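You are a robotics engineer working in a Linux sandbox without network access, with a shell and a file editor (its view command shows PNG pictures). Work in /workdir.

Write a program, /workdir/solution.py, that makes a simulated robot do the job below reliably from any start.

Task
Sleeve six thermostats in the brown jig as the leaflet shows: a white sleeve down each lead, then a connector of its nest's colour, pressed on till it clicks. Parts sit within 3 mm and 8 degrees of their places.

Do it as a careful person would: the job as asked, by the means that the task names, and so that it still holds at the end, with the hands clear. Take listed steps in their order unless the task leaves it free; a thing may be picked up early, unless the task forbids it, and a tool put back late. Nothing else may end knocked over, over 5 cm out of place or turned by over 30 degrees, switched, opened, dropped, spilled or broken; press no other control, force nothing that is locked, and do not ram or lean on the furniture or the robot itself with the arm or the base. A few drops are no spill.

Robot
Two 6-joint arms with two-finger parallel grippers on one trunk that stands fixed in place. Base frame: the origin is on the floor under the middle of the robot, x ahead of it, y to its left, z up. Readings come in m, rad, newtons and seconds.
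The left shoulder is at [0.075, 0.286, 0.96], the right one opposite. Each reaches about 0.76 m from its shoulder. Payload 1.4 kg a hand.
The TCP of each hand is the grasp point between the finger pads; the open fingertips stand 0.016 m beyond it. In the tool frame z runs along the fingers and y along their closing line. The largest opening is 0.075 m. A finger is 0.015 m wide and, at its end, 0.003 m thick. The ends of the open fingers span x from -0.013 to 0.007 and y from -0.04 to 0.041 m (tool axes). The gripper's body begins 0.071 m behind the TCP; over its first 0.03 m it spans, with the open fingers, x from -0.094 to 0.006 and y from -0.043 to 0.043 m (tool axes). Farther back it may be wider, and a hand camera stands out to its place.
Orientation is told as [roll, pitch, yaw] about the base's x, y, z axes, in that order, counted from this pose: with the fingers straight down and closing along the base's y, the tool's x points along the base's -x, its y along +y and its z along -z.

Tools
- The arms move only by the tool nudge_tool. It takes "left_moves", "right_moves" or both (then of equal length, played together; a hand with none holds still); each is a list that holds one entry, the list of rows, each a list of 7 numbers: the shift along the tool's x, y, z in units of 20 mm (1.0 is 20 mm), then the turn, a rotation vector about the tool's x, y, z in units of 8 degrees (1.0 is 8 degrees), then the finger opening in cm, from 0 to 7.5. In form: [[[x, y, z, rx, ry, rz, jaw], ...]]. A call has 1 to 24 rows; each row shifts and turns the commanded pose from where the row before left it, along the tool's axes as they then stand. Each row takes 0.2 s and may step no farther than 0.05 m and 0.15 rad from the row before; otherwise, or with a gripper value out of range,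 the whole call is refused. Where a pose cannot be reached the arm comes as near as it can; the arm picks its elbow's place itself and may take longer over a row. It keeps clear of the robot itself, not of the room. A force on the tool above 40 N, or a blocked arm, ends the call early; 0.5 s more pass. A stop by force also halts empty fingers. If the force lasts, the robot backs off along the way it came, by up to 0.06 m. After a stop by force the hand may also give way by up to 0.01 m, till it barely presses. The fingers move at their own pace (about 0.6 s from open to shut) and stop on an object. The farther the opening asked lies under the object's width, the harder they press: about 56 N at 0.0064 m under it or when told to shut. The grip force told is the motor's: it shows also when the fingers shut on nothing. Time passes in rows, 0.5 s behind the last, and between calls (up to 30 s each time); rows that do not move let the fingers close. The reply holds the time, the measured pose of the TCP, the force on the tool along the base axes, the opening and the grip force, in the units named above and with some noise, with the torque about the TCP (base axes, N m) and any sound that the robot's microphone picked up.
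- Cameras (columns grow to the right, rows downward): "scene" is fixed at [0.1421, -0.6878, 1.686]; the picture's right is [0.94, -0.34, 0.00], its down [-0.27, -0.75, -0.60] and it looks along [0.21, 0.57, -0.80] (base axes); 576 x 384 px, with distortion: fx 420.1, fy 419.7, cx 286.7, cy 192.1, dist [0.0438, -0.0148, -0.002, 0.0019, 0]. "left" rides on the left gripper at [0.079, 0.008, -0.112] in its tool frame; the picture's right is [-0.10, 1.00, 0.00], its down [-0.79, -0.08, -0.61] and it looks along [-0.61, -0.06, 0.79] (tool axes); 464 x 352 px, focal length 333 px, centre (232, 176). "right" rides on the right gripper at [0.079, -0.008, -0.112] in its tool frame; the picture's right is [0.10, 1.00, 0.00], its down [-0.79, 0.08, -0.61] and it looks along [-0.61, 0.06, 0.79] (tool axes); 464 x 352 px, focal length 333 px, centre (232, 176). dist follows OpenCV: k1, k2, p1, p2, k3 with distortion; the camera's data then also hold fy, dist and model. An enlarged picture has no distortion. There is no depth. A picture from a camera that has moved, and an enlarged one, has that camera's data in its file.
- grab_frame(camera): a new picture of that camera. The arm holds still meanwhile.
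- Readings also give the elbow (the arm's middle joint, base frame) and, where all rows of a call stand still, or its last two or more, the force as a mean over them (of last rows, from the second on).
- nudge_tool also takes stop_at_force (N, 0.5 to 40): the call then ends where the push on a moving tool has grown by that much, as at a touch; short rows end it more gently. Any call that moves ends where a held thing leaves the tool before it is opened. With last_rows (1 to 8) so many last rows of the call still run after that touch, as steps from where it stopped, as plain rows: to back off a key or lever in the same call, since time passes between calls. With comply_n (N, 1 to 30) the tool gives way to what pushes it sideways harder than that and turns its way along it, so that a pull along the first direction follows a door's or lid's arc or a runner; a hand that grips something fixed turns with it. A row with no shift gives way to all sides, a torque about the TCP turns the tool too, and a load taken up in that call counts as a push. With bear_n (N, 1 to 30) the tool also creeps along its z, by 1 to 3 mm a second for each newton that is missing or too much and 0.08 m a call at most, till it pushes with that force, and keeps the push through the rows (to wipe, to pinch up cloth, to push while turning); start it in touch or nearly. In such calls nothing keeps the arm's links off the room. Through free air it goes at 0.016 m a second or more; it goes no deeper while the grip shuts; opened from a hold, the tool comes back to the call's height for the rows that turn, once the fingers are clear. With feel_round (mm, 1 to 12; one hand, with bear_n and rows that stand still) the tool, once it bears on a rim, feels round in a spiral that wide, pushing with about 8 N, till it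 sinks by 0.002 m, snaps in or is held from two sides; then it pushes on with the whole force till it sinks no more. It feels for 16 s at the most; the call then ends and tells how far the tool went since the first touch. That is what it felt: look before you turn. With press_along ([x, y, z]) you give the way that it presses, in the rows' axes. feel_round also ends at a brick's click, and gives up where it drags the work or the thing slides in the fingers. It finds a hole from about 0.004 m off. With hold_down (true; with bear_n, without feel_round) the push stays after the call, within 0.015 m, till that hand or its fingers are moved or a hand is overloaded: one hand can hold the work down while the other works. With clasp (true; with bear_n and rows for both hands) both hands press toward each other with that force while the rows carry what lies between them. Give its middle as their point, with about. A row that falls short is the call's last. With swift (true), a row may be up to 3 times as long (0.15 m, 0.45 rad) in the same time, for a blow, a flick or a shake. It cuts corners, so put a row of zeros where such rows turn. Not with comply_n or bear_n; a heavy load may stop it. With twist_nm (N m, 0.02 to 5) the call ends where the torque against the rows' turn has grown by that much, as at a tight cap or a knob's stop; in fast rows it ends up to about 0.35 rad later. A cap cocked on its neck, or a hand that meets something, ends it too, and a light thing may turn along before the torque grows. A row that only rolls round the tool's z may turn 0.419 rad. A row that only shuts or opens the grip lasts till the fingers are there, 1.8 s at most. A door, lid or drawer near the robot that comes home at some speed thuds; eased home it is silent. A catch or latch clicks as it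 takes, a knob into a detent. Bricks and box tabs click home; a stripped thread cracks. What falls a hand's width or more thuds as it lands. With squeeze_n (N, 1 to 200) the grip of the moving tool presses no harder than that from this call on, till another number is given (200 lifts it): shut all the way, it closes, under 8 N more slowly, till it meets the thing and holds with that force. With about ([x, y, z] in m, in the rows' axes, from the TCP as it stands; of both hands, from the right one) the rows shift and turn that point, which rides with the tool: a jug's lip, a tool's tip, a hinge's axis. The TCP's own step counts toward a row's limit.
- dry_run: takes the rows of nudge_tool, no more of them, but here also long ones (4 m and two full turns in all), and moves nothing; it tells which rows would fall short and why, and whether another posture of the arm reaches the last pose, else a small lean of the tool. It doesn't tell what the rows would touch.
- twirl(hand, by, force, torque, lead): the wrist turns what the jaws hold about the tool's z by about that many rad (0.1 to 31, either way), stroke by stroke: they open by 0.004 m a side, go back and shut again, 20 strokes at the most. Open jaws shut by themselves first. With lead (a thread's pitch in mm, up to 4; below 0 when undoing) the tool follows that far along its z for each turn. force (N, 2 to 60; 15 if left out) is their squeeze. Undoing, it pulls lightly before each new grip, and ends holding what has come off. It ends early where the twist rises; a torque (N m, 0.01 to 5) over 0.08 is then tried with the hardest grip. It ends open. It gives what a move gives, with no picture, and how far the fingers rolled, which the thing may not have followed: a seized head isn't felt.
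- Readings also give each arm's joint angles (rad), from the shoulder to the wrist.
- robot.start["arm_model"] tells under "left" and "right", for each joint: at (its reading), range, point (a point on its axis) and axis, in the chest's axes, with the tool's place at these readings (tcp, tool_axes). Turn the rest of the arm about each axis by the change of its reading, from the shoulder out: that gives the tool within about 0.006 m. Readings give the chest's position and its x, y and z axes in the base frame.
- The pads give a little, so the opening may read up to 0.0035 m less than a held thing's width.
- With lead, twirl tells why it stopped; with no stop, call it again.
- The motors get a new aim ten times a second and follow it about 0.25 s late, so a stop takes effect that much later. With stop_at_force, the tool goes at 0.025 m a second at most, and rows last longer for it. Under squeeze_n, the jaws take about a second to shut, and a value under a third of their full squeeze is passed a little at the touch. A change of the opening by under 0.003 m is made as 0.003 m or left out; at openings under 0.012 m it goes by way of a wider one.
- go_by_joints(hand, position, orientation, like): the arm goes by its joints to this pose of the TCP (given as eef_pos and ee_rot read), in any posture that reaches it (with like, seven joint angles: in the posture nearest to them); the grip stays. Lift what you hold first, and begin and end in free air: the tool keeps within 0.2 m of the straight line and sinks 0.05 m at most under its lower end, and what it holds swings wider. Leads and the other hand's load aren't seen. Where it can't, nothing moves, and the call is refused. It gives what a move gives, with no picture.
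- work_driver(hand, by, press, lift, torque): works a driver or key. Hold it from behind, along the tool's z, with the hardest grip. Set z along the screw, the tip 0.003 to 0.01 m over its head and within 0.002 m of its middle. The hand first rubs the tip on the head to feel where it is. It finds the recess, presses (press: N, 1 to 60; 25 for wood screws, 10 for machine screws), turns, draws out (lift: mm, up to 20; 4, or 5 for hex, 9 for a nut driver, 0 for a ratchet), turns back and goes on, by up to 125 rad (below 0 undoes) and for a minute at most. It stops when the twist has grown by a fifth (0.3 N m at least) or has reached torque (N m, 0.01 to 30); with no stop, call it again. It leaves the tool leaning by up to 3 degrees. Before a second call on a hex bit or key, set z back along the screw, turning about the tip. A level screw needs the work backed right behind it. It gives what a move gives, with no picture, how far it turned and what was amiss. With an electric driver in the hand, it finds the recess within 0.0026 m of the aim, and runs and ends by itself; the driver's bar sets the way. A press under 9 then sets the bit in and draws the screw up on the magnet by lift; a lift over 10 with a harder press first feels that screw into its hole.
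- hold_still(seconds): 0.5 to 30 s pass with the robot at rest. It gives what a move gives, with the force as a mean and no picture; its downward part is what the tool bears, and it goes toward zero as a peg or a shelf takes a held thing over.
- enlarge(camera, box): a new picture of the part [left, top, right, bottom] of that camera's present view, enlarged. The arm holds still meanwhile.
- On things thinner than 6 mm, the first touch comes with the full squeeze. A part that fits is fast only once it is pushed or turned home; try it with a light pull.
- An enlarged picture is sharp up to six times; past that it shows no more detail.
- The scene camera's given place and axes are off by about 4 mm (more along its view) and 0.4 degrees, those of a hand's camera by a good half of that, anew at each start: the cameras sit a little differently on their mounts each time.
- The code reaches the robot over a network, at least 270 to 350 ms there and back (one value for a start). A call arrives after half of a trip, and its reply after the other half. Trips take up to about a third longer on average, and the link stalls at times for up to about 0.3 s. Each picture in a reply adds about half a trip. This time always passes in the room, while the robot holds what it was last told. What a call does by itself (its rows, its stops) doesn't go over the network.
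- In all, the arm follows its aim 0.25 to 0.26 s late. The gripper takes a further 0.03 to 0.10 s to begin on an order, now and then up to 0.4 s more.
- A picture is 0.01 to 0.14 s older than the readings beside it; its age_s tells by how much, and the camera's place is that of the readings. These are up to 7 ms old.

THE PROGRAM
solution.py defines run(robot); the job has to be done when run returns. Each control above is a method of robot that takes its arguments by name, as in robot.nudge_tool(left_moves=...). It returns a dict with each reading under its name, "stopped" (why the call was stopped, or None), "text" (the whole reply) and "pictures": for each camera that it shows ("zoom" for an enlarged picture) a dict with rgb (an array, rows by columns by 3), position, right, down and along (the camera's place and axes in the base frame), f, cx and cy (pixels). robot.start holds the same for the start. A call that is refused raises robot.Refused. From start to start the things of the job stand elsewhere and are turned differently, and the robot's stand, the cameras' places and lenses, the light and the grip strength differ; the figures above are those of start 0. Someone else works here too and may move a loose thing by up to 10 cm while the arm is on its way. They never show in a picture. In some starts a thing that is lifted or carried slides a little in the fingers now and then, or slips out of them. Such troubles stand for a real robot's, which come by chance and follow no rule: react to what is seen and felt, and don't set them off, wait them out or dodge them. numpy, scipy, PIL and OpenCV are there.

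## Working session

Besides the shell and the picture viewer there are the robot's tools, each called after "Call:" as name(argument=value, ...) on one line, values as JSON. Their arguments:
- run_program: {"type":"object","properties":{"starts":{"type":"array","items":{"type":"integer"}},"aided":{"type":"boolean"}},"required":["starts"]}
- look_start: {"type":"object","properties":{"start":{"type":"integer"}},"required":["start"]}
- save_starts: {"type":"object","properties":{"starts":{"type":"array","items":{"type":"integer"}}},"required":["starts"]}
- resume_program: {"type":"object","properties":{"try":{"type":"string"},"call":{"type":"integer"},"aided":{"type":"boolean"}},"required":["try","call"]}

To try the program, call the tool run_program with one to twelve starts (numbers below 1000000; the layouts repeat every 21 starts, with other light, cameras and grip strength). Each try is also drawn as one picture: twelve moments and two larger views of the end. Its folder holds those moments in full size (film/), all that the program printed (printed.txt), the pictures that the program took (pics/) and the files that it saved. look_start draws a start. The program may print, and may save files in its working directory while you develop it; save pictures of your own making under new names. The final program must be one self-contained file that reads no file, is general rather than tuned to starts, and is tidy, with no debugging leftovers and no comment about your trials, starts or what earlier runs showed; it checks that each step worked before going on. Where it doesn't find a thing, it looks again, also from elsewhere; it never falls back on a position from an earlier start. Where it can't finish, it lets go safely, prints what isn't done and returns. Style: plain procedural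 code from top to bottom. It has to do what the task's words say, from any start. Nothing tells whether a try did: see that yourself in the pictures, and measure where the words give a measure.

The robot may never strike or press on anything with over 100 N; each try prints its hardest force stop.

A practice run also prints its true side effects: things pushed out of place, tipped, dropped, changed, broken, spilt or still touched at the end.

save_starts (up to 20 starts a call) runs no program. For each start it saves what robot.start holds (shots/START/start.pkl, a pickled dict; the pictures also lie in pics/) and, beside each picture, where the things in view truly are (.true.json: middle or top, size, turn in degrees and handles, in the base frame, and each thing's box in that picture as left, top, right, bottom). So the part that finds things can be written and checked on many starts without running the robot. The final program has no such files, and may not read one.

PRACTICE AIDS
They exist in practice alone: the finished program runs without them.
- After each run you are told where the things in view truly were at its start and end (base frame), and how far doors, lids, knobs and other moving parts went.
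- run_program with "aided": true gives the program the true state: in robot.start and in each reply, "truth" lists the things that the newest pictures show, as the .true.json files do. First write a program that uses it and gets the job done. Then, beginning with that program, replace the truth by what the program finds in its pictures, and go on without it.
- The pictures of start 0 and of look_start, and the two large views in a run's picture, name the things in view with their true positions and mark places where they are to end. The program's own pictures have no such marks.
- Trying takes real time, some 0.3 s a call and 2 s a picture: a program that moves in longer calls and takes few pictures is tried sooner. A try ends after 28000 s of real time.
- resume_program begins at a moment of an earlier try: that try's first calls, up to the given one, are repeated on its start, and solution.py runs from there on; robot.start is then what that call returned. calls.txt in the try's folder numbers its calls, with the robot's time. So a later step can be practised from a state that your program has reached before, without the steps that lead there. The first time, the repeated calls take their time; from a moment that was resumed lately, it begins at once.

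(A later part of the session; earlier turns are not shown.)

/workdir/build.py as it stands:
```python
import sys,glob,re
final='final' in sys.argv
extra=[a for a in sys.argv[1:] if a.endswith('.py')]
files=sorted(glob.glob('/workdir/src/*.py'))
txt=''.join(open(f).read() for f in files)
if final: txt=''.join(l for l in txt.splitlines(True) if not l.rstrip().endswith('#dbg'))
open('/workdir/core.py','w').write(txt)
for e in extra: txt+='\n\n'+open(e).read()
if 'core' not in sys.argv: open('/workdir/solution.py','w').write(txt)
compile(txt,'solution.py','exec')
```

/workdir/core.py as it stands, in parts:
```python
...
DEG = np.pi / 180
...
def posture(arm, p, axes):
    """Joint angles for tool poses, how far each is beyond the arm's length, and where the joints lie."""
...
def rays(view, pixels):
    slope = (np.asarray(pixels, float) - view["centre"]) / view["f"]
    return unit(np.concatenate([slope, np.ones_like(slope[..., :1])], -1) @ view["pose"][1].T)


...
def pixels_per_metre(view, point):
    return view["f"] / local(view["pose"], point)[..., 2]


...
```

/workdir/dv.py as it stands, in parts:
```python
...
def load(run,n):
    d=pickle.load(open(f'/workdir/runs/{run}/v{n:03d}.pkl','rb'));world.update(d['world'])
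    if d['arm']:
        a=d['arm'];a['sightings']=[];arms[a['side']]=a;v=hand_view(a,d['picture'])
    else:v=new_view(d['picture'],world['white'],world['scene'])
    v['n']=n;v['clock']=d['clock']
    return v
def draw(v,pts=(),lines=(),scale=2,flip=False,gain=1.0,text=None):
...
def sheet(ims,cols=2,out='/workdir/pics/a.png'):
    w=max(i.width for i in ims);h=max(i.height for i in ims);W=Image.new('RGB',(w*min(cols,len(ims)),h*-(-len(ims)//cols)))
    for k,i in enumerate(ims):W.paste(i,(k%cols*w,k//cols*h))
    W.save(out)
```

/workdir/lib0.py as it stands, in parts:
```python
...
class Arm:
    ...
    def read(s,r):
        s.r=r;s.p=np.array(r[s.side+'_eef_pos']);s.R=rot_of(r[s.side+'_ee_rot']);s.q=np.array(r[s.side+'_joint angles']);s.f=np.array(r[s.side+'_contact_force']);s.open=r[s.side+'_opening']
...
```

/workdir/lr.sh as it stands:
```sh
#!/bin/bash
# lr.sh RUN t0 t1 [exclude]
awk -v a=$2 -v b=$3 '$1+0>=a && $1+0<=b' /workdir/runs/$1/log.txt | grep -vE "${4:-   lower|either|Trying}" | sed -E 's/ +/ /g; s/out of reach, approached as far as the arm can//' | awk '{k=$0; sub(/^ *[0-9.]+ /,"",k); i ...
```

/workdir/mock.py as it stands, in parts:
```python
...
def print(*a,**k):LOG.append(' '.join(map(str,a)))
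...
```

```bash
cd /workdir && cat src/75_fit*
```

```text
# ---------------------------------------------------------------- fitting the parts

# How far the joints give under a torque (rad per N m): at their motors, which the readings show, and beyond them.
MOTOR_GIVE = 1 / np.array([350, 350, 350, 13, 13, 13])
HIDDEN_GIVE = np.array([1.2, 1.2, 1.2, 5, 5, 5]) * 1e-3


def in_nest(nest, *kinds):
    return [part for part in world["parts"] if part.get("nest") == nest and (part["kind"] in kinds or not kinds)]


def post_watcher(part, nest, unlike):
    """Bring the free hand's camera to where it sees the work at a nest from the side, or else make way for the scene camera.

    Returns the watch: the arm whose camera it is (None for the scene camera) and its line of sight. None if no camera can see.
    """
    arm = arms[part["held"]]
    watcher, spot = other_arm(arm), work_spots(part["kind"], nest)[0]
    watcher["jaw"] = WATCHING_JAW
    for number, (_, pose) in zip(range(65), watch_poses(arm, part, nest, tool_pose(arm), unlike)):
        if np.sqrt(number) % 1 == 0 and find_way(watcher, pose):
            travel(watcher, *pose)
            return dict(arm=watcher, sight=unit(spot - camera_of(watcher)["pose"][0]))
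    park(watcher)
    blockers = np.vstack([balls_of(one, tool_pose(one), one["opening"]) for one in arms.values()])
    if np.isfinite(watching_cost(world["scene"][0], arm, part, nest, tool_pose(arm), blockers)[0]):
        return dict(arm=None, sight=unit(spot - world["scene"][0]))
    return None


def measure_thermostat(arm, watch, part):
    """Find where the held thermostat is over the jig. Its lead can only tilt between the pads."""
    tool = tool_pose(arm)
    foot, axes = carried(tool, part["grip"])
    closing = tool[1][:, 1]
    part["frame"] = (foot, turn(np.cross(axes[:, 2], unit(axes[:, 2] - (axes[:, 2] @ closing) * closing))) @ axes)
    views = [look_closely(who, middle_of(part), 0.125) for who in [arm] + ([watch["arm"]] if watch else [])]
    views = [unhidden(view, part) for view in views if not view["arm"] or locate_camera(view, 1 * DEG)]
    tool = tool_pose(arm)
    part["frame"] = (placed(tool, part["grip"][0]), part["frame"][1])
    ways = freedom(5 * MM * np.eye(3), [0.03 * closing, 0.2 * UP])
    frame, quality = fit_part(views, part, ways, 5 * MM) if len(views) > 1 else (None, 0)
    if quality < 0.55 and views and views[0]["arm"] is arm:
        frame, quality = fit_part(views[:1], part, across_sight(views[0], part), 5 * MM)
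    log("  thermostat", [view["n"] for view in views], frame and (frame[0] - part["frame"][0]) / MM, frame and turn_of(frame[1] @ part["frame"][1].T) / DEG, quality) #dbg
    if quality < 0.55:
        raise Trouble("the thermostat in the hand could not be made out")
    part["frame"] = frame
    note_grip(arm, part, tool)


def seat(arm, watch, part, nest):
    """Put the held thermostat into its nest."""
    foot, axes = nest_frame(nest)
    for _ in range(4):
        before = carried(tool_pose(arm), part["grip"])
        measure_thermostat(arm, watch, part)
        over = foot + 8 * MM * UP
        settle(arm, *tool_for((over, axes), part["grip"]), about=over, tries=4)
        if norm(flat(part["frame"][0] - before[0])) < 1.2 * MM and norm(flat(part["frame"][0] - foot)) < 4 * MM:
            break
    for _ in range(3):
        lower(arm, part["grip"][0], foot, 14 * MM)
        if placed(tool_pose(arm), part["grip"][0])[2] < foot[2] + 1.5 * MM:
            break
        wiggle(arm, foot, 2 * MM, 2.5 * DEG)
    ease_off(arm)
    measure_thermostat(arm, watch, part)
    off, spin = part["frame"][0] - foot, turn_of(part["frame"][1] @ axes.T)
    log("seated?", off / MM, spin / DEG) #dbg
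    if norm(flat(off)) > 2.5 * MM or off[2] > 3 * MM or norm(spin) > 6 * DEG:
        raise Trouble("the thermostat did not go into its nest")


def lead_correction(view, kind, tip, foot):
    """The shift that puts a picture's camera right, told by where a lead shows in it under a part's foot."""
    top = tip + (min(foot[2] - tip[2], 0) - 2 * MM) * UP
    sleeve_top = tip - (LEAD_TOP - SLEEVE_FOOT - SLEEVE_LENGTH) * UP
    bottom = top - 30 * MM * UP if kind == "sleeve" else sleeve_top + 1 * MM * UP
    _, aside, clear = find_rod(view, bottom, top, LEAD_RADIUS, 6 * MM, 0.03 * norm(top - bottom))
    if clear < 0.45:
        raise Trouble("the lead does not show")
    shift, below, plain = -aside * across_view(view, tip), 0, 0
    tip_shows = foot[2] - tip[2] > 1 * MM + CONNECTOR_RADIUS * np.tan(np.arcsin(unit(view["pose"][0] - tip)[2])) * (kind == "connector")
    if tip_shows or kind == "connector":
        end, radius = (tip - 0.8 * MM * UP, LEAD_RADIUS) if tip_shows else (sleeve_top, SLEEVE_RADIUS)
        _, below, plain = find_end(shifted(view, shift), (end, turn([np.pi, 0, 0])), radius, 8 * MM, (0.9 * MM, 6 * MM))
    log("    lead", view["n"], aside / MM, clear, "end", tip_shows, below / MM, plain) #dbg
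    return shift + (plain > 0.45) * below * UP


def shifted(view, shift):
    return dict(view, pose=(view["pose"][0] + shift, view["pose"][1]))


def measure_over(arm, watch, part, tip, reach):
    """Find by two cameras where the held sleeve or connector is, as measured from a lead. Returns by how much it was off."""
    frame, kind = carried(tool_pose(arm), part["grip"]), part["kind"]
    axis = frame[1][:, 2]
    radius, length = (SLEEVE_RADIUS, 22 * MM) if kind == "sleeve" else (CONNECTOR_RADIUS, 7 * MM)
    views = [look_closely(who, (tip + frame[0]) / 2 - 5 * MM * UP, 0.1) for who in (arm, watch["arm"])]
    if "shift" not in watch:
        watch["shift"] = lead_correction(views[1], kind, tip, frame[0])
    ways, misses, leans = [], [], []
    for view in (shifted(views[0], lead_correction(views[0], kind, tip, frame[0])), shifted(views[1], watch["shift"])):
        side = across_view(view, tip)
        beside, above, quality = find_end(view, frame, radius, min(length, 8 * MM), (reach, 1.3 * reach))
        foot, lean = frame[0] + beside * side + above * axis, 0
        if kind == "sleeve" or view["arm"] is not arm:
            low, high, clear = find_rod(view, foot + 0.5 * MM * axis, foot + length * axis, radius, 2 * MM, 0.25 * length)
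            if clear > 0.5:
                beside, lean = beside + low, (high - low) / length
        log("  over", view["n"], "part", beside / MM, above / MM, lean / DEG, quality) #dbg
        if quality < 0.45:
            raise Trouble("the end of the %s does not show" % kind)
        upward = np.cross(unit(tip - view["pose"][0]), side)
        ways += [side, 0.1 * upward]
        misses += [beside, 0.1 * above * (upward @ axis)]
        leans += [lean * (1 if kind == "sleeve" else ramp(abs(lean), 0.5 * DEG, 4 * DEG)), 0]
    shift = np.linalg.lstsq(ways, misses, rcond=None)[0]
    spin = np.cross(axis, np.linalg.lstsq(ways, leans, rcond=None)[0])
    part["frame"] = (frame[0] + shift, turn(spin) @ frame[1])
    note_grip(arm, part, tool_pose(arm))
    log("  foot", (part["frame"][0] - tip) / MM, part["frame"][1][:2, 2] / DEG) #dbg
    return norm(flat(shift))


def upright_over(arm, part, foot):
    """The tool pose near the present one in which the held part stands upright at foot."""
    frame = carried(tool_pose(arm), part["grip"])
    return tool_for((foot, turn(np.cross(frame[1][:, 2], UP)) @ frame[1]), part["grip"])


def start_on_lead(arm, watch, part, tip, depth):
    """Bring the held part's lower end over a lead's tip and down onto it."""
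    if watch is None:
        raise Trouble("no second camera can see the lead")
    over = tip + 4 * MM * UP
    for number in range(5):
        surprise = measure_over(arm, watch, part, tip, (4 if number else 9) * MM)
        settle(arm, *upright_over(arm, part, over), 0.6 * MM, about=over, tries=4)
        if number and surprise < 1.3 * MM:
            break
    else:
        raise Trouble("the cameras do not agree on where the %s is" % part["kind"])
    lower(arm, part["grip"][0], tip, placed(tool_pose(arm), part["grip"][0])[2] - tip[2] + depth)
    try:
        measure_over(arm, watch, part, tip, 5 * MM)
    except Trouble:
        part["frame"] = carried(tool_pose(arm), part["grip"])
    off = part["frame"][0] - tip
    log("on lead?", off / MM) #dbg
    if norm(flat(off)) > dict(sleeve=2.5, connector=4)[part["kind"]] * MM or off[2] > dict(sleeve=-3.5, connector=-1)[part["kind"]] * MM:
        raise Trouble("the %s did not go onto the lead" % part["kind"])


def thread(arm, watch, part, nest):
    """Slide the held sleeve down a lead, as far as the hand can go."""
    tip = lead_tip(nest)
    start_on_lead(arm, watch, part, tip, 9 * MM)
    p, axes = tool_pose(arm)
    drops = np.linspace(0, part["frame"][0][2] - fitted_frame("sleeve", nest)[0][2] - 4 * MM, 15)
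    path = (p - drops[:, None] * UP, np.array([axes] * len(drops)))
    near, far = clearance(dict(arm, load=None), *path, 0.016, [part] + in_nest(nest))
    free = np.cumprod((near > 2 * MM) & (far > 3 * MM) & (joint_room(arm, *path) > 0.03)).sum()
    lower(arm, part["grip"][0], tip, max(drops[free - 1] if free else 0, 12 * MM), 7 * MM)


def give_under_push(arm, point, give):
    """Shift of a point of the hand, and the hand's turn, by which the joints give when it pushes down with one newton."""
    tool = tool_pose(arm)
    basis = error_basis(arm, *tool)[:, :6]
    basis[:3] += np.cross(basis[3:].T, point - tool[0]).T
    return basis @ (give * -basis[2])


def press(arm, watch, part, nest):
    """Press the held connector down its lead till it clicks, keeping it straight as the arm gives. Tells whether it is home."""
    tip = lead_tip(nest)
    foot, push, sunk, resting, clicked = part["frame"][0], 3.0, 0.0, 0, False
    hidden_before, strayed = give_under_push(arm, foot, HIDDEN_GIVE) * push, np.zeros(3)
    while push < 36 and resting < 2 and norm(flat(foot - tip)) < 7 * MM:
        frame = carried(tool_pose(arm), part["grip"])
        more = 4 if arm["force"][2] < 20 else 3
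        hidden_now = give_under_push(arm, frame[0], HIDDEN_GIVE) * push - hidden_before
        axis = turn(-hidden_now[3:]) @ frame[1][:, 2]
        ahead = give_under_push(arm, frame[0], MOTOR_GIVE + HIDDEN_GIVE) * more
        if norm(arm["aim"][0] + ahead[:3] - arm["reading"][0]) > 0.088:
            break
        reply = step(arm, ahead[:3] + 0.7 * flat(tip - frame[0] + hidden_now[:3] - strayed) - sunk * UP,
                     ahead[3:] + 0.7 * np.cross(axis, UP), frame[0], pace=0.004, rest=2)
        clicked = clicked or "snap" in reply["text"] or "click" in reply["text"]
        if reply["stopped"]:
            break
        push += more
        guess = placed(tool_pose(arm), part["grip"][0]) - give_under_push(arm, foot, HIDDEN_GIVE)[:3] * push + hidden_before[:3]
        guess, height, quality = flat(guess + strayed) + (foot[2] - 2 * MM) * UP, foot[2], 0
        if watch:
            view = shifted(look_closely(watch["arm"], tip - 5 * MM * UP, 0.1), watch["shift"])
            beside, above, quality = find_end(view, (guess, np.eye(3)), CONNECTOR_RADIUS, 6 * MM, (3.5 * MM, 6 * MM))
            if quality > 0.45:
                strayed += beside * across_view(view, tip)
                guess, height = guess + beside * across_view(view, tip), guess[2] + above
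        sunk, foot = max(foot[2] - height, 0), flat(guess) + height * UP
        resting += clicked or foot[2] < tip[2] - CONNECTOR_DEPTH + 1 * MM
        log("  press", world.get("shots"), push, (foot - tip) / MM, strayed / MM, quality, arm["force"], norm(arm["aim"][0] - arm["reading"][0]) / MM) #dbg
        if clicked and foot[2] < tip[2] - CONNECTOR_DEPTH + 1.5 * MM:
            break
    unloaded = upright_over(arm, part, tip + (foot[2] - tip[2] - 1 * MM) * UP)
    play(arm, straight(arm["aim"], reading_for(arm, *unloaded), 0.008, 0.04), 1)
    settle(arm, *upright_over(arm, part, flat(tip) + placed(tool_pose(arm), part["grip"][0])[2] * UP), 1.2 * MM, tries=3)
    return clicked


def fit(part, nests, costs):
    """Fit a held part at one of these nests and let it go."""
    arm, kind, failures = arms[part["held"]], part["kind"], []
    while len(failures) < 4:
        move = plan_fitting(part, nests, costs, failures)
        if move is None:
            break
        nest, watch = move["nest"], None
        log("FIT", kind, nest, move["cost"], pitch_of(move["over"][1]) / DEG) #dbg
        try:
            travel(arm, *move["over"])
            watch = post_watcher(part, nest, [failure["watch"]["sight"] for failure in failures if failure["watch"]])
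            if kind == "thermostat":
                seat(arm, watch, part, nest)
            elif kind == "sleeve":
                thread(arm, watch, part, nest)
            else:
                start_on_lead(arm, watch, part, lead_tip(nest), 6 * MM)
        except Trouble as trouble:
            log("TROUBLE in fit:", trouble) #dbg
            failures.append(dict(move, watch=watch))
            world["doubted"] |= {nest}
            step(arm, max(move["over"][0][2] - tool_pose(arm)[0][2], 0) * UP, pace=0.004, rest=1)
        else:
            world["doubted"] |= {nest}
            return finish_fit(arm, watch, part, nest)
    raise Trouble("the %s could not be fitted" % kind)


def finish_fit(arm, watch, part, nest):
    """Let go of a part that is in its nest or on its lead, a connector after pressing it home."""
    part.update(nest=nest, good=False)
    part.pop("hole", None)
    try:
        if part["kind"] == "connector":
            part["clicked"] = press(arm, watch, part, nest)
    finally:
        let_go(arm, part, fitted_frame(part["kind"], nest))


def press_again(part):
    """Take hold of a connector that is on its lead but not home, and press it anew."""
    part["fails"] += 1
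    move = choose_move(part, fitting_goals(part, [part["nest"]])[0], 0)
    if move is None:
        raise Trouble("the connector cannot be reached on its lead")
    log("PRESS AGAIN", part["nest"], move["arm"]["side"]) #dbg
    go_and_look(move["arm"], middle_of(part), in_nest(part["nest"]), elevation=40 * DEG)
    grasp(part, move)
    world["doubted"] |= {part["nest"]}
    finish_fit(move["arm"], None, part, part["nest"])


def as_it_should_be(view, part):
    """Whether a picture shows a fitted part in its place; None if it does not show it at all."""
    foot, axes = fitted_frame(part["kind"], part["nest"])
    if part["kind"] == "sleeve":
        sleeve, lead = (find_rod(view, foot + 8 * MM * UP, foot + 58 * MM * UP, radius, 3 * MM, 2 * MM)[2]
                        for radius in (SLEEVE_RADIUS, LEAD_RADIUS))
        log("  verify sleeve", view["n"], sleeve, lead) #dbg
        return sleeve > max(lead - 0.03, 0.5) or None
    ways = ON_LEVEL if part["kind"] == "thermostat" else freedom([5 * MM * across_view(view, foot), 8 * MM * UP])
    frame, quality = fit_part([unhidden(view, part)], dict(part, frame=(foot, axes)), ways, 6 * MM)
    log("  verify", part["kind"], view["n"], (frame[0] - foot) / MM, turn_of(frame[1] @ axes.T)[2] / DEG, quality, part.get("clicked")) #dbg
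    if quality < 0.5:
        return None
    if part["kind"] == "thermostat":
        return norm(frame[0] - foot) < 2.8 * MM and norm(turn_of(frame[1] @ axes.T)) < 7 * DEG
    part["frame"] = (foot + (frame[0] - foot)[2] * UP, axes)
    return norm(flat(frame[0] - foot)) < 4 * MM and frame[0][2] - foot[2] < (4 if part["clicked"] else 2.2) * MM


def verify(nest):
    """Look at the part that was fitted last at a nest, from more sides if it does not look right, and note what is amiss."""
    part = max(in_nest(nest), key=lambda one: KINDS.index(one["kind"]))
    target, elevation = middle_of(part), (60 if part["kind"] == "thermostat" else 35) * DEG
    sights, verdicts = [], []
    while len(sights) < 3 and not any(verdicts):
        arm = best_eye(target, in_nest(nest), sights, elevation)
        go_and_look(arm, target, in_nest(nest), sights, elevation=elevation)
        view = look_closely(arm, target, 0.13)
        if part["kind"] == "thermostat":
            locate_camera(view, 1 * DEG)
        sights.append(unit(target - view["pose"][0]))
        verdicts.append(as_it_should_be(view, part))
    part["good"] = any(verdicts)
    log("VERIFIED" if part["good"] else "AMISS", part["kind"], nest, verdicts) #dbg
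    if not part["good"] and part["kind"] == "thermostat":
        del part["nest"]
    elif all(verdict is None for verdict in verdicts):
        forget(part)
```

```bash
cd /workdir && for d in runs/030_*; do echo "== $d"; grep -nE "STOPPED|robot's body|leant" $d/log.txt | grep -v "hardest press" | cut -c1-170 | head -12; done
```

```text
== runs/030_start0
== runs/030_start10
497:1425.3 STOPPED right stopped in row 1 (right hand): the held thing left the tool; the commanded pose is now the measured one [ 0.7  0.1 -0.3]
== runs/030_start11
774:2008.6    TEXT nudge_tool ["left hand out of reach, approached as far as the arm can: row 24 (row 24: the arm would meet the robot's body; short by 0.007 m and 0.017 
775:2014.5    TEXT nudge_tool ["left hand out of reach, approached as far as the arm can: row 1 (row 1: the arm would meet the robot's body; short by 0.008 m and 0.017 ra
776:2015.5    TEXT nudge_tool ["left hand out of reach, approached as far as the arm can: row 1 (row 1: the arm would meet the robot's body; short by 0.007 m and 0.017 ra
777:2016.6    TEXT nudge_tool ["left hand out of reach, approached as far as the arm can: row 1 (row 1: the arm would meet the robot's body; short by 0.007 m and 0.017 ra
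778:2017.6    TEXT nudge_tool ["left hand out of reach, approached as far as the arm can: row 1 (row 1: the arm would meet the robot's body; short by 0.007 m and 0.017 ra
782:2021.5    TEXT nudge_tool ["left hand out of reach, approached as far as the arm can: row 1 (row 1: the arm would meet the robot's body; short by 0.017 m and 0.035 ra
783:2022.7    TEXT nudge_tool ["left hand out of reach, approached as far as the arm can: row 1 (row 1: the arm would meet the robot's body; short by 0.007 m and 0.017 ra
784:2023.7    TEXT nudge_tool ["left hand out of reach, approached as far as the arm can: row 1 (row 1: the arm would meet the robot's body; short by 0.007 m and 0.017 ra
785:2024.8    TEXT nudge_tool ["left hand out of reach, approached as far as the arm can: row 1 (row 1: the arm would meet the robot's body; short by 0.007 m and 0.017 ra
== runs/030_start12
== runs/030_start14
== runs/030_start3
669:1764.4 STOPPED left stopped in row 1 (left hand): the held thing left the tool; the commanded pose is now the measured one [-0.3  0.1 -0.4]
== runs/030_start5
== runs/030_start7
410:1141.1 STOPPED left stopped in row 12 (left hand): the arm was blocked (forearm on the robot's body); the commanded pose is now the measured one [ 2.4  2.  -1.3]
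416:1148.7 STOPPED left stopped in row 4 (left hand): the arm was blocked (forearm on the robot's body); the commanded pose is now the measured one [ 4.  -4.6  1.6]
422:1156.2 STOPPED left stopped in row 2 (left hand): the arm was blocked (forearm on the robot's body); the commanded pose is now the measured one [ 2.3 -0.1 -1.1]
460:1192.6 STOPPED right stopped in row 2 (right hand): the force on the tool passed its limit at 42 N (the readings are from after the stop); the commanded pose is now t
674:1439.8 STOPPED left stopped in row 10 (left hand): the arm was blocked (forearm on the robot's body); the commanded pose is now the measured one [-0.4 -4.   1.5]
680:1444.9 STOPPED left stopped in row 3 (left hand): the arm was blocked (forearm on the robot's body); the commanded pose is now the measured one [ 3.9 -6.6  1.1]
686:1450.1 STOPPED left stopped in row 3 (left hand): the arm was blocked (forearm on the robot's body); the commanded pose is now the measured one [ 4.  -4.6  0.9]
892:1795.4 STOPPED right stopped in row 3 (right hand): the force on the tool passed its limit at 40 N (the readings are from after the stop); the commanded pose is now t
```

```bash
cd /workdir && cat x0.py x1.py dv.py ms.py t10.py | head -220
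```

```text
def setup(robot):
    np.set_printoptions(linewidth=250,suppress=True,precision=2)
    world.update(robot=robot,boxes=[((np.zeros(3),np.eye(3)),(-0.15,-0.43,0.78),(0.165,0.43,0.895))],parts=[])
    for side in SIDES: arms[side]=new_arm(side,robot.start)
    take_readings(robot.start)
    for a in arms.values():a['aim']=a['reading']
    v=new_view(robot.start['pictures']['scene'],np.ones(3));world['scene']=v['pose'];world['white']=white_balance(v['rgb'])
    for a in arms.values():
        a['white']=white_balance(robot.start['pictures'][a['side']]['rgb'])
        travel(a,*pose_at(a,[0,-0.1,1.3,0.7,0,0]));calibrate_camera(a)
        park(a)
    v=look(None);x=find_jig(v)
    world['jig']=level_frame(x,JIG_TOP)
    v=look(None,world['jig'][0],2.5);x,q=fit_level(v,JIG_EDGES,x,JIG_TOP,(8,4,2,2));log('jig',x*1000,q)
    world['jig']=level_frame(x,JIG_TOP);world['colours']=[COLOURS[i] for i in dot_colours(v).argmax(1)]
    v=look(None,placed(world['jig'],(0,-0.2,0)),2);h=find_holder(v)
    world['holder']=level_frame(h,HOLDER_TOP)
    v=look(None,world['holder'][0],4);h,q=fit_level(v,HOLDER_EDGES,h,HOLDER_TOP,(8,4,2,2));world['holder']=level_frame(h,HOLDER_TOP)
    world['boxes']+=[(world['jig'],(-0.032,-0.156,-0.02),(0.024,0.156,0)),(world['holder'],(-0.084,-0.062,-0.02),(0.084,0.062,0.0)),((placed(world['jig'],(0.17,0,-0.014)),world['jig'][1]@turn(np.array([0,0.52,0]))),(0,-0.25,0),(0.3,0.9,0.31))]
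    rng=np.random.default_rng(1)
    for a in arms.values():
        n=0
        for k in range(3000):
            R=tool_axes(rng.uniform(-2.5,2.5),rng.uniform(-0.2,0.9));T=placed(world['jig'],(0,rng.uniform(-0.1,0.1),0))
            d=R@a['mount'][1]@unit(np.array([rng.uniform(-0.2,0.2),-0.27,1]));p=T-d*rng.uniform(0.2,0.32)-R@a['mount'][0]
            if joint_room(a,p,R)<0.1 or lowest_point(a,p,R)[0]<0.865 or min(clearance(a,p,R,0.075))[0]<0.02:continue
            try:travel(a,p,R)
            except Trouble as e:log(e);continue
            v=look(a);ok=locate_camera(v,7*DEG if n==0 else 3*DEG)
            n+=1
            if n==3:break
        park(a)
def dump(name):
    pickle.dump(({k:v for k,v in world.items() if k!='robot'},arms),open(name,'wb'))
class Wrap:
    def __init__(s,robot,start): s.r=robot;s.start=start;s.n=0
    def __getattr__(s,k):
        f=getattr(s.r,k)
        if k=='Refused':return f
        def g(**kw):
            r=f(**kw);s.last=r
            odd=[l[:200] for l in r['text'].splitlines() if not l.startswith(('left_','right_','chest','truth','clock','left j','right j','taken','stops so')) and 'of its own' not in l]
            if odd:log('   TEXT',k,odd)
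            return r
        return g
def restore(robot,name,start):
    np.set_printoptions(linewidth=250,suppress=True,precision=2)
    w,a=pickle.load(open(name,'rb'));world.update(w);arms.update(a)
    for q in arms.values():q['parked']=q['parked'] or 0;q['parking']=False
    world['robot']=Wrap(robot,pickle.load(open(start,'rb')));take_readings(robot.start)
def seen(name=''):
    return [t for t in world['robot'].last.get('truth',[]) if name in t['name']]
def view_pose(a,T,dist,yaw,pitch,up=0.0):
    R=tool_axes(yaw,pitch);d=R@a['mount'][1]@unit(np.array([0,-up,1]));return T-d*dist-R@a['mount'][0],R
def show(name=''):
    log(*['\n   %s %s yaw %s tilt %s z %s'%(t['name'][-12:],t['centre'],t['yaw'],t['tilt'],t['foot_top_z']) for t in seen(name)])

def parts5():
    o=np.array([-0.0045,-0.001,0]);P=[]
    for x,y,yaw in ((0.478,0.196,160),(0.632,0.037,178),(0.585,0.182,124),(0.432,-0.044,-168),(0.692,0.234,-1),(0.402,0.019,-120)):
        P.append(dict(kind='thermostat',colour='yellow',frame=(np.array([x,y,0.74])+o,yawed(yaw*DEG))))
    for h in HOLDER_SLEEVES:P.append(dict(kind='sleeve',frame=(placed(world['holder'],h-16*MM*UP),np.eye(3))))
    for c,p,yaw in (('red',(0.486,-0.074,0.753),-153),('blue',(0.369,-0.328,0.745),162),('yellow',(0.508,-0.117,0.759),48),('blue',(0.503,-0.274,0.745),178),('red',(0.373,-0.223,0.745),-81),('yellow',(0.423,-0.244,0.745),-45)):
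        R=yawed(yaw*DEG)@turn(np.array([0,np.pi/2,0]));P.append(dict(kind='connector',colour=c,frame=(np.array(p)+o-0.013*R[:,2],R)))
    world['parts']=P;return P
def say(r,a):
    log(r['stopped'],'tcp',tool_pose(a)[0]*1000,'F',a['force'],'open',a['opening']*1000,r[a['side']+'_gripper_force'],'lag',(a['aim'][0]-a['reading'][0])*1000,[l[:300] for l in r['text'].splitlines() if not l.startswith(('left_','right_','chest','clock','truth','left j','right j','taken')) and 'of its own' not in l])

def near(name,p,d=0.04):
    T=world['robot'].grab_frame(camera='scene').get('truth',[])
    log(*['%s %s yaw %s tilt %s z %s'%(t['name'][-12:],t['centre'],t['yaw'],t['tilt'],t['foot_top_z']) for t in T if name in t['name'] and norm(flat(np.array(t['centre'])-p))<d])
import sys
def checkpoint(name):
    dump(name+'.pkl');world['robot'].hold_still(seconds=0.5);log('CHECKPOINT',name)
real_run=run
def guarded(robot,f):
    np.set_printoptions(linewidth=250,suppress=True,precision=2)
    out=sys.stdout;sys.stdout=open('log.txt','w')
    try:f()
    except Exception:
        traceback.print_exc(file=sys.stdout);print('EXC',traceback.format_exc().splitlines()[-1],file=out)
    sys.stdout.flush()
    t=open('log.txt').read()
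    print('cpu %.0f'%time.process_time(),'nests',[len(in_nest(n)) for n in range(6)],'good',sum(bool(p.get('good')) for p in world['parts']),'troubles',t.count('TROUBLE'),'lost',t.count('LOST'),'amiss',t.count('AMISS'),'clock %.0f'%world['clock'],'aside',t.count('ASIDE'),file=out)
    dump('end.pkl')
def run(robot):
    pickle.dump(robot.start,open('start.pkl','wb'))
    guarded(robot,lambda:real_run(Wrap(robot,robot.start)))
exec(open('/workdir/core.py').read())
from PIL import Image,ImageDraw
np.set_printoptions(linewidth=250,suppress=True,precision=2)
def load(run,n):
    d=pickle.load(open(f'/workdir/runs/{run}/v{n:03d}.pkl','rb'));world.update(d['world'])
    if d['arm']:
        a=d['arm'];a['sightings']=[];arms[a['side']]=a;v=hand_view(a,d['picture'])
    else:v=new_view(d['picture'],world['white'],world['scene'])
    v['n']=n;v['clock']=d['clock']
    return v
def draw(v,pts=(),lines=(),scale=2,flip=False,gain=1.0,text=None):
    im=Image.fromarray(np.clip(v['rgb']*gain,0,255).astype(np.uint8));im=im.resize((int(im.width*scale),int(im.height*scale)),Image.BICUBIC);d=ImageDraw.Draw(im)
    for P,c in pts:
        P=np.asarray(P);px=project(v,P) if P.shape[-1]==3 else P
        for u,w in (px.reshape(-1,2)+0.5)*scale-0.5:d.ellipse([u-1.2,w-1.2,u+1.2,w+1.2],fill=c)
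    for P,c in lines:
        P=np.asarray(P);px=project(v,P) if P.shape[-1]==3 else P
        d.line([tuple(q) for q in (px+0.5)*scale-0.5],fill=c)
    if flip:im=im.rotate(180)
    ImageDraw.Draw(im).text((3,3),str(text if text is not None else v.get('n','')),fill=(255,255,0))
    return im
def sheet(ims,cols=2,out='/workdir/pics/a.png'):
    w=max(i.width for i in ims);h=max(i.height for i in ims);W=Image.new('RGB',(w*min(cols,len(ims)),h*-(-len(ims)//cols)))
    for k,i in enumerate(ims):W.paste(i,(k%cols*w,k//cols*h))
    W.save(out)
# ms.py cols scale run:n run:a-b ...
import sys
exec(open('/workdir/dv.py').read())
cols=int(sys.argv[1]);sc=float(sys.argv[2]);ims=[]
for w in sys.argv[3:]:
    if ':' in w:r,w=w.split(':');r=r.replace('_','_start')
    a,b=(w.split('-')+[w])[:2]
    for k in range(int(a),int(b)+1):
        v=load(r,k);ims.append(draw(v,scale=sc*464/v['rgb'].shape[1],flip=bool(v['arm']),gain=float(np.clip(110/np.percentile(v['grey'],70),1,2)),text='%s %d %s t=%.0f'%(r[-2:],k,v['arm']['side'] if v['arm'] else 'scene',v['clock'])))
sheet(ims,cols)
__name__='x'
exec(open('/workdir/mock.py').read())
def state(run,name):
    w,a=pickle.load(open(f'runs/{run}/{name}.pkl','rb'));world.clear();world.update(w);arms.update(a)
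    class R:start=pickle.load(open(f'runs/{run}/start.pkl','rb'))
    world['robot']=R
```

```bash
cd /workdir && W=200 N=70 ./lr.sh 030_start7 1085 1200 "   lower|either|hardest"; 
```

```text
1095.9 verify sleeve 174 0.93 0.66
1095.9 VERIFIED sleeve 3 [np.True_]
1100.8 holder 176 [1.5 2.38] 0.65
1100.8 TAKE sleeve None right cost 0.56 pitch 25.0 grip [ 0. 0. 38.] 25.0
1109.8 line up 177 [-0.05 0.59 0. ] 0.92
1112.7 shut sleeve 3.5
1115.0 FIT sleeve 4 0.59 25.13
1125.4 lead 179 1.96 0.87 end True -3.82 0.67
1125.4 lead 178 2.98 0.83 end True 3.42 0.6
1125.4 over 178 part 3.58 -11.31 -1.89 0.69
1125.4 over 179 part -0.29 1.66 0.86 0.52
1125.4 foot [-0.19 4.62 10.6 ] [ 1.01 -1.15]
1131.3 lead 180 0.81 0.87 end True -0.76 0.72
1131.3 over 180 part -3.64 3.47 1.99 0.78
1131.3 over 181 part 0.11 4.96 -0.86 0.39
1131.3 TROUBLE in fit: the end of the sleeve does not show
1133.6 FIT sleeve 5 0.77 25.2
1141.1 STOPPED left stopped in row 12 (left hand): the arm was blocked (forearm on the robot's body); the commanded pose is now the measured one [ 2.4 2. -1.3]
1141.1 TROUBLE in fit: the left arm was stopped on its way
1142.3 FIT sleeve 4 1.77 25.2
1148.7 STOPPED left stopped in row 4 (left hand): the arm was blocked (forearm on the robot's body); the commanded pose is now the measured one [ 4. -4.6 1.6]
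1148.7 TROUBLE in fit: the left arm was stopped on its way
1149.9 FIT sleeve 5 1.77 25.2
1156.2 STOPPED left stopped in row 2 (left hand): the arm was blocked (forearm on the robot's body); the commanded pose is now the measured one [ 2.3 -0.1 -1.1]
1156.2 TROUBLE in fit: the left arm was stopped on its way
1157.4 TROUBLE: the sleeve could not be fitted
1157.4 ASIDE sleeve [ 203.83 -562.16 747.01]
1192.6 STOPPED right stopped in row 2 (right hand): the force on the tool passed its limit at 42 N (the readings are from after the stop); the commanded pose is now the measured one [-3.4 2.7 19.7]
```

View /workdir/runs/030_start7/film.png

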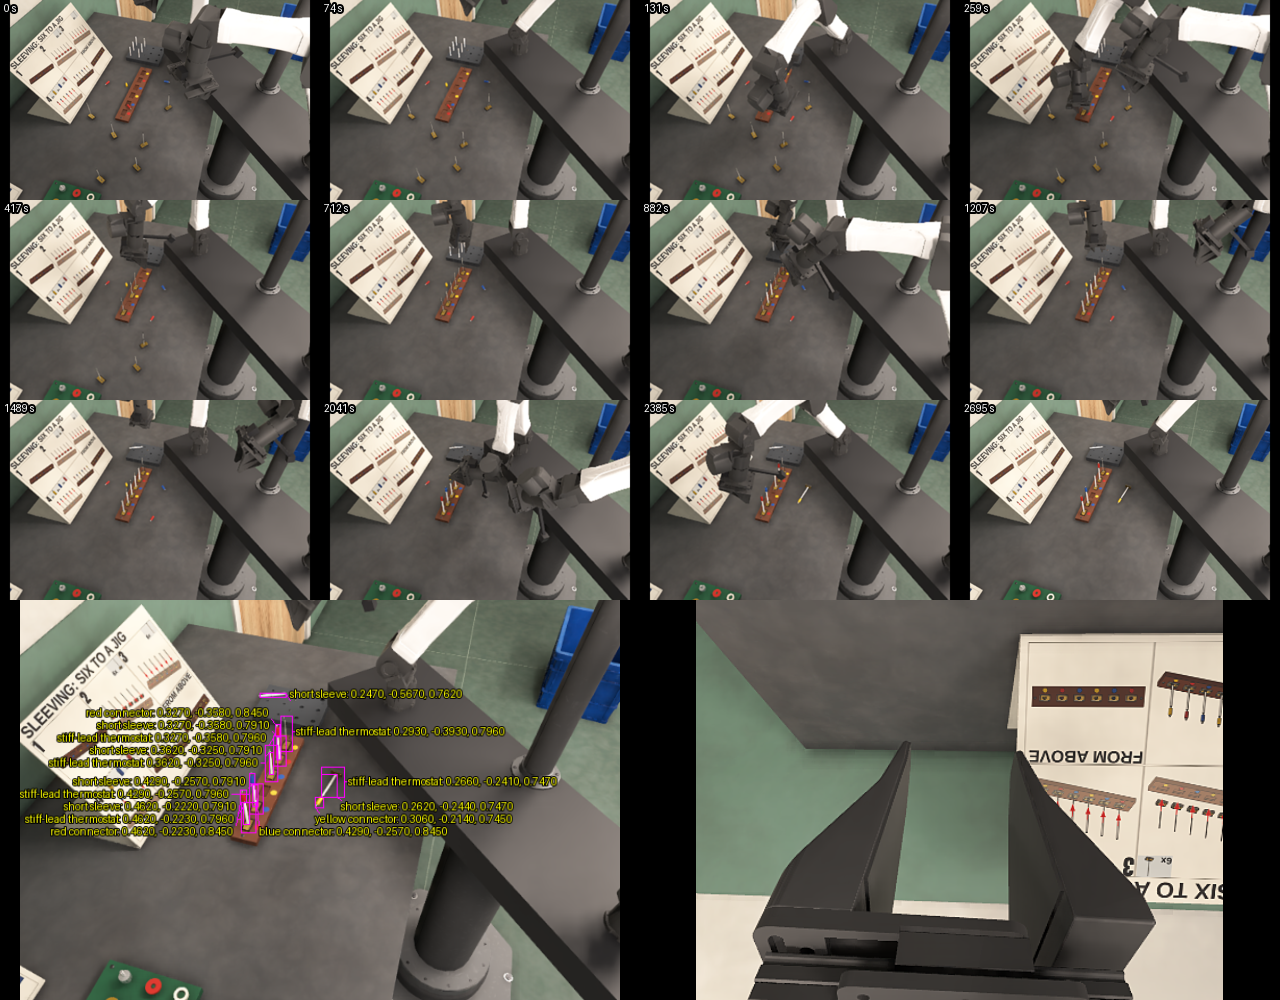

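```bash
cd /workdir && ls runs/030_start7 | grep -v "^v" ; grep -n "114[0-9]\.\|115[0-9]\." runs/030_start7/calls.txt | cut -c1-260 | head -12; grep -n "hardest\|leant" runs/030_start7/log.txt | cut -c1-420 | head -3;  grep -n "hardest\|leant" runs/030_start7/log.txt | cut -c1-420 | tail -1; cat runs/030_start7/printed.txt
```

```text
calls.txt
connector.pkl
end.pkl
film
film.png
log.txt
pics
printed.txt
sleeve.pkl
solution.py
start.pkl
thermostat.pkl
677:677 1141.1 s nudge_tool
678:678 1142.3 s nudge_tool
679:679 1146.8 s nudge_tool
680:680 1148.7 s nudge_tool
681:681 1149.9 s nudge_tool
682:682 1154.9 s nudge_tool
683:683 1156.2 s nudge_tool
684:684 1157.4 s nudge_tool
409:1137.8    TEXT nudge_tool ["left hand out of reach, approached as far as the arm can: row 11 (row 11: the arm would meet the robot's body; short by 0.006 m and 0.035 rad)", 'the left forearm leant on something, up to 35 N', 'hardest press of base, trunk or arm so far: 32 N', "stopped in row 12 (left hand): the arm was blocked (forearm on the robot's body); the commanded pose is now the measured one"]
412:1141.1    TEXT nudge_tool ['the left forearm leant on something, up to 5 N', 'hardest press of base, trunk or arm so far: 32 N']
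414:1142.3    TEXT nudge_tool ['the left forearm leant on something, up to 4 N', 'hardest press of base, trunk or arm so far: 32 N']
1437:2689.8    TEXT nudge_tool ['hardest press of base, trunk or arm so far: 46 N']
cpu 214 nests [3, 3, 0, 2, 3, 1] good 12 troubles 31 lost 0 amiss 4 clock 2695 aside 7
```

```bash
cd /workdir && python3 build.py core >/dev/null; python3 -c "
from PIL import Image
a=Image.open('start0/pics/000_scene.png').resize((1152,768),Image.BICUBIC);a.save('pics/a.png')"; ls runs/030_start7/film | head -20
```

```text
00_0s.png
01_74s.png
02_131s.png
03_259s.png
04_417s.png
05_712s.png
06_882s.png
07_1207s.png
08_1489s.png
09_2041s.png
10_2385s.png
11_2695s.png
```

```bash
cd /workdir && python3 -c "
from PIL import Image
a=Image.open('runs/030_start7/film/01_74s.png');b=Image.open('runs/030_start7/film/07_1207s.png');c=Image.open('start0/pics/000_scene.png');print(a.size)
W=Image.new('RGB',(1280,900));W.paste(a.resize((640,427)),(0,0));W.paste(b.resize((640,427)),(640,0));W.paste(c.resize((700,467)),(0,430));W.paste(Image.open('runs/030_start7/film/00_0s.png').resize((580,387)),(700,430));W.save('pics/a.png')"
```

```text
(640, 400)
```

View /workdir/pics/a.png

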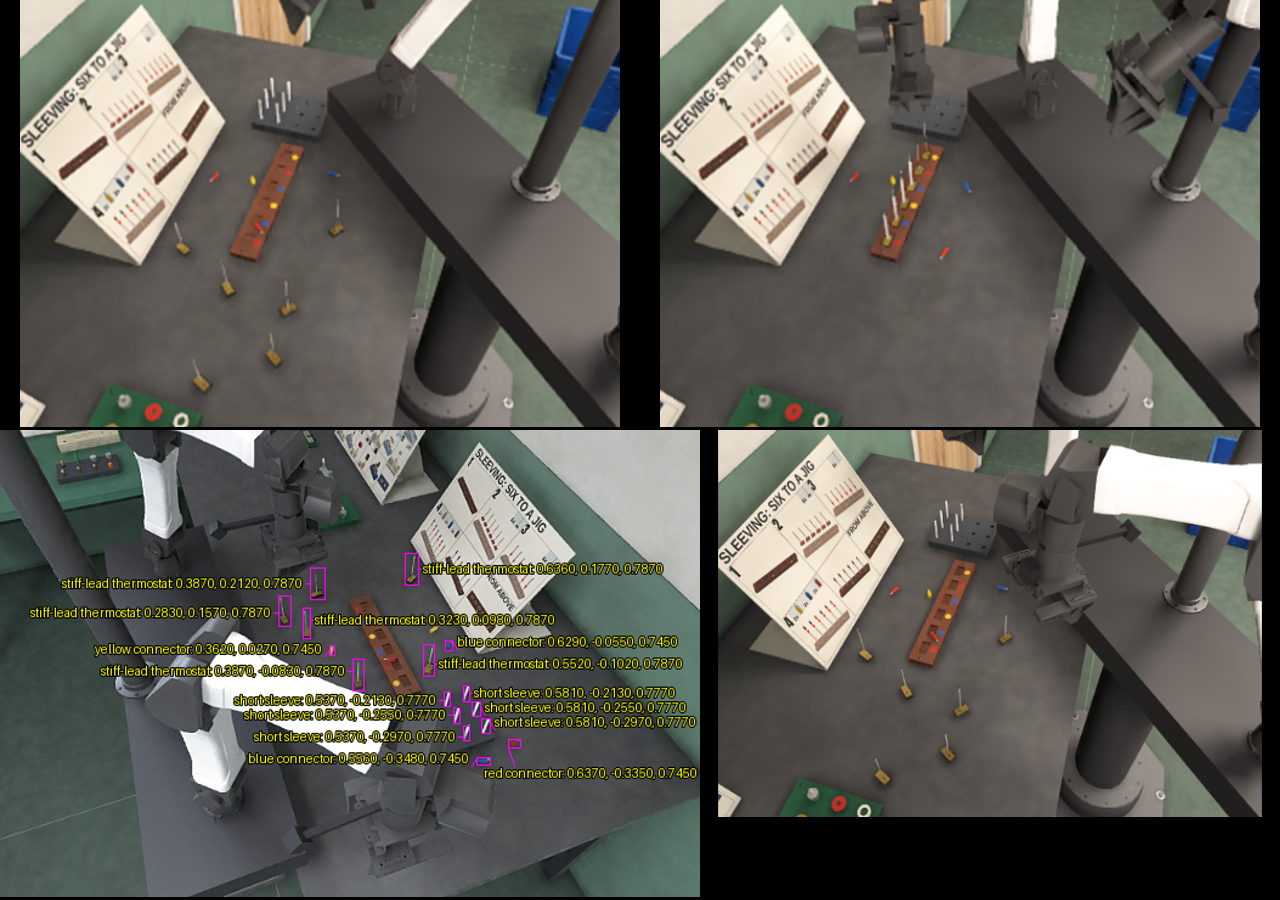

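```bash
cd /workdir && cat > t20.py <<'E'
exec(open('dv.py').read())
ims=[]
for run in ('030_start7','030_start0','030_start11','030_start10'):
    st=pickle.load(open(f'runs/{run}/start.pkl','rb'))
    for n in range(1,8):
        v=load(run,n)
        if not v['arm']:break
    print(run,n,v['pose'][0],st['chest position'])
    L=[]
    for x in (-0.1,-0.05,0):
        L.append((np.array([(x,0,z) for z in np.linspace(0.895,1.5,10)]),'red'))
    L.append((np.array([(-0.15,-0.43,0.895),(0.165,-0.43,0.895),(0.165,0.43,0.895),(-0.15,0.43,0.895),(-0.15,-0.43,0.895)]),'yellow'))
    L.append((np.array([(-0.15,0,0.895),(0.165,0,0.895)]),'yellow'))
    ims.append(draw(v,lines=L,scale=1.1,gain=1.5))
sheet(ims,2)
E
python3 t20.py
```

```text
030_start7 3 [0.63 0.38 1.56] [-0.0001, 0.0, 0.9599]
030_start0 3 [ 0.14 -0.69  1.69] [0.0001, -0.0002, 0.9602]
030_start11 3 [0.56 0.37 1.67] [0.0, -0.0001, 0.9599]
030_start10 3 [0.04 0.23 2.12] [-0.0002, -0.0002, 0.9601]
```

View /workdir/pics/a.png

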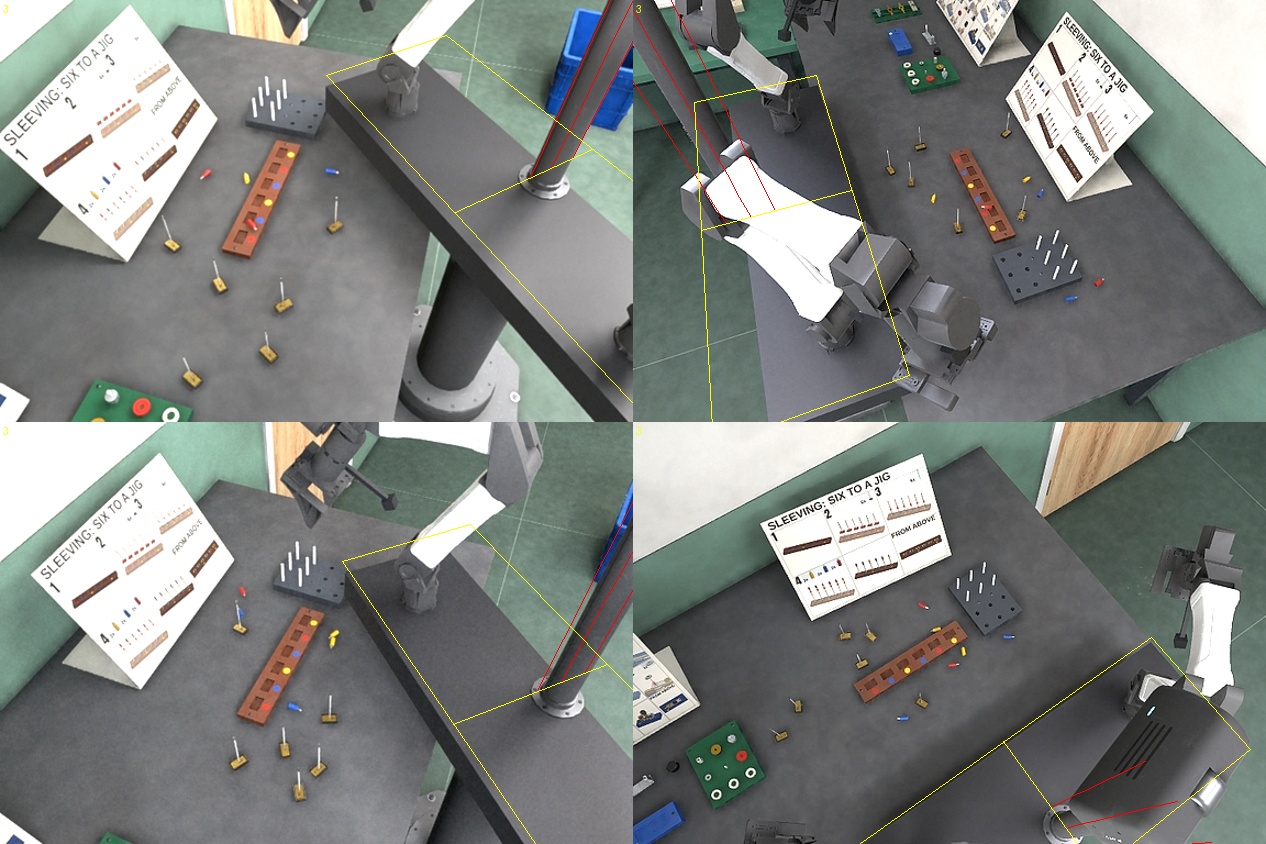

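```bash
cd /workdir && cat > t20.py <<'E'
exec(open('dv.py').read())
A=[];b=[]
for run,px in (('030_start7',(545,183)),('030_start11',(559,702-422)),('030_start10',(1064-633,826-422))):
    v=load(run,3);r=rays(v,np.array(px)/1.1);S=np.eye(3)-np.outer(r,r);A.append(S);b.append(S@v['pose'][0])
print('base',np.linalg.solve(sum(A),sum(b))*1000)
v=load('030_start7',3);print('radius',(30/1.1/2)/pixels_per_metre(v,np.array([-0.04,0,0.9]))*1000)
for run,ns in (('030_start7',range(178,192)),('030_start7',range(225,245)),('030_start11',range(300,345))):
  for n in ns:
    try:d=pickle.load(open(f'runs/{run}/v{n:03d}.pkl','rb'))
    except: continue
    a=d['arm']
    if a and a['side']=='left':
        ang,_,j=posture(a,*a['reading'])
        if ang[0]<-1.0:print(run,n,d['clock'],ang/DEG,'tcp',a['reading'][0],'elbow',j['elbow'],'knuckle',j['knuckle'],'wrist',j['wrist'])
print(a['limits']/DEG,a['links'])
E
python3 t20.py;  W=260 N=30 ./lr.sh 030_start11 1985 2030 "   lower|either"
```

```text
base [-49.54   2.62 855.23]
radius 26.290046168215127
030_start7 179 1125.4 [-62.03  39.44  43.11  66.86  -8.07   8.31] tcp [ 0.29 -0.17  0.97] elbow [0.15 0.13 1.16] knuckle [ 0.27 -0.09  1.2 ] wrist [ 0.28 -0.12  1.13]
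030_start7 181 1131.3 [-62.03  39.34  43.2   66.75  -8.09   8.3 ] tcp [ 0.29 -0.17  0.97] elbow [0.15 0.13 1.16] knuckle [ 0.27 -0.09  1.2 ] wrist [ 0.28 -0.12  1.13]
030_start7 190 1253.7 [-61.42  39.09  43.26  67.69  -7.79   7.84] tcp [ 0.29 -0.16  0.97] elbow [0.15 0.14 1.16] knuckle [ 0.27 -0.08  1.2 ] wrist [ 0.29 -0.12  1.13]
030_start11 310 2128.2 [-69.56  46.17  59.    19.5   -4.94  -0.95] tcp [ 0.26 -0.29  0.9 ] elbow [0.13 0.1  1.14] knuckle [ 0.22 -0.13  1.08] wrist [ 0.24 -0.18  1.03]
030_start11 312 2133.1 [-69.58  46.22  58.87  19.58  -4.92  -0.96] tcp [ 0.26 -0.29  0.9 ] elbow [0.13 0.1  1.14] knuckle [ 0.22 -0.13  1.08] wrist [ 0.24 -0.18  1.03]
030_start11 314 2145.3 [-69.6   46.26  58.82  19.59  -4.9   -0.97] tcp [ 0.26 -0.29  0.9 ] elbow [0.13 0.1  1.14] knuckle [ 0.22 -0.13  1.08] wrist [ 0.24 -0.18  1.03]
030_start11 315 2148.2 [-69.6   46.27  58.83  19.58  -4.9   -0.97] tcp [ 0.26 -0.29  0.9 ] elbow [0.13 0.1  1.14] knuckle [ 0.22 -0.13  1.08] wrist [ 0.24 -0.18  1.03]
030_start11 316 2150.6 [-69.6   46.27  58.83  19.58  -4.9   -0.97] tcp [ 0.26 -0.29  0.9 ] elbow [0.13 0.1  1.14] knuckle [ 0.22 -0.13  1.08] wrist [ 0.24 -0.18  1.03]
030_start11 317 2153.1 [-69.59  46.32  58.81  19.55  -4.91  -0.97] tcp [ 0.26 -0.29  0.9 ] elbow [0.13 0.1  1.14] knuckle [ 0.22 -0.13  1.08] wrist [ 0.24 -0.18  1.03]
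030_start11 318 2155.4 [-69.59  46.32  58.81  19.55  -4.91  -0.97] tcp [ 0.26 -0.29  0.9 ] elbow [0.13 0.1  1.14] knuckle [ 0.22 -0.13  1.08] wrist [ 0.24 -0.18  1.03]
[[-148.    173.  ]
 [ -88.01  117.99]
 [ -11.76  161.24]
 [ -74.23  101.77]
 [ -88.     88.  ]
 [-117.99  118.01]] (np.float64(0.020048191938426763), np.float64(0.26398562460861386), np.float64(0.25225015361739617), np.float64(0.07403499694359932))
2005.7 TROUBLE in fit: no second camera can see the lead
2007.0 FIT connector 4 2.29 -67.26
2008.6 TEXT nudge_tool ["left hand : row 24 (row 24: the arm would meet the robot's body; short by 0.007 m and 0.017 rad)", 'the left forearm leant on something, up to 4 N']
2014.5 TEXT nudge_tool ["left hand : row 1 (row 1: the arm would meet the robot's body; short by 0.008 m and 0.017 rad)"]
2015.5 TEXT nudge_tool ["left hand : row 1 (row 1: the arm would meet the robot's body; short by 0.007 m and 0.017 rad)"]
2018.7 off goal left [-33.18 -6.32 -0.62] [-1.32 -1.51 -3.63]
2018.7 TROUBLE in fit: the left arm did not get to its goal
2019.9 FIT connector 4 2.53 -67.26
2021.5 TEXT nudge_tool ["left hand : row 1 (row 1: the arm would meet the robot's body; short by 0.017 m and 0.035 rad)"]
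2022.7 TEXT nudge_tool ["left hand : row 1 (row 1: the arm would meet the robot's body; short by 0.007 m and 0.017 rad)"]
2025.8 off goal left [-33.18 -6.32 -0.62] [-1.36 -1.5 -3.67]
2025.8 TROUBLE in fit: the left arm did not get to its goal
2027.1 FIT connector 4 3.53 -67.26
```

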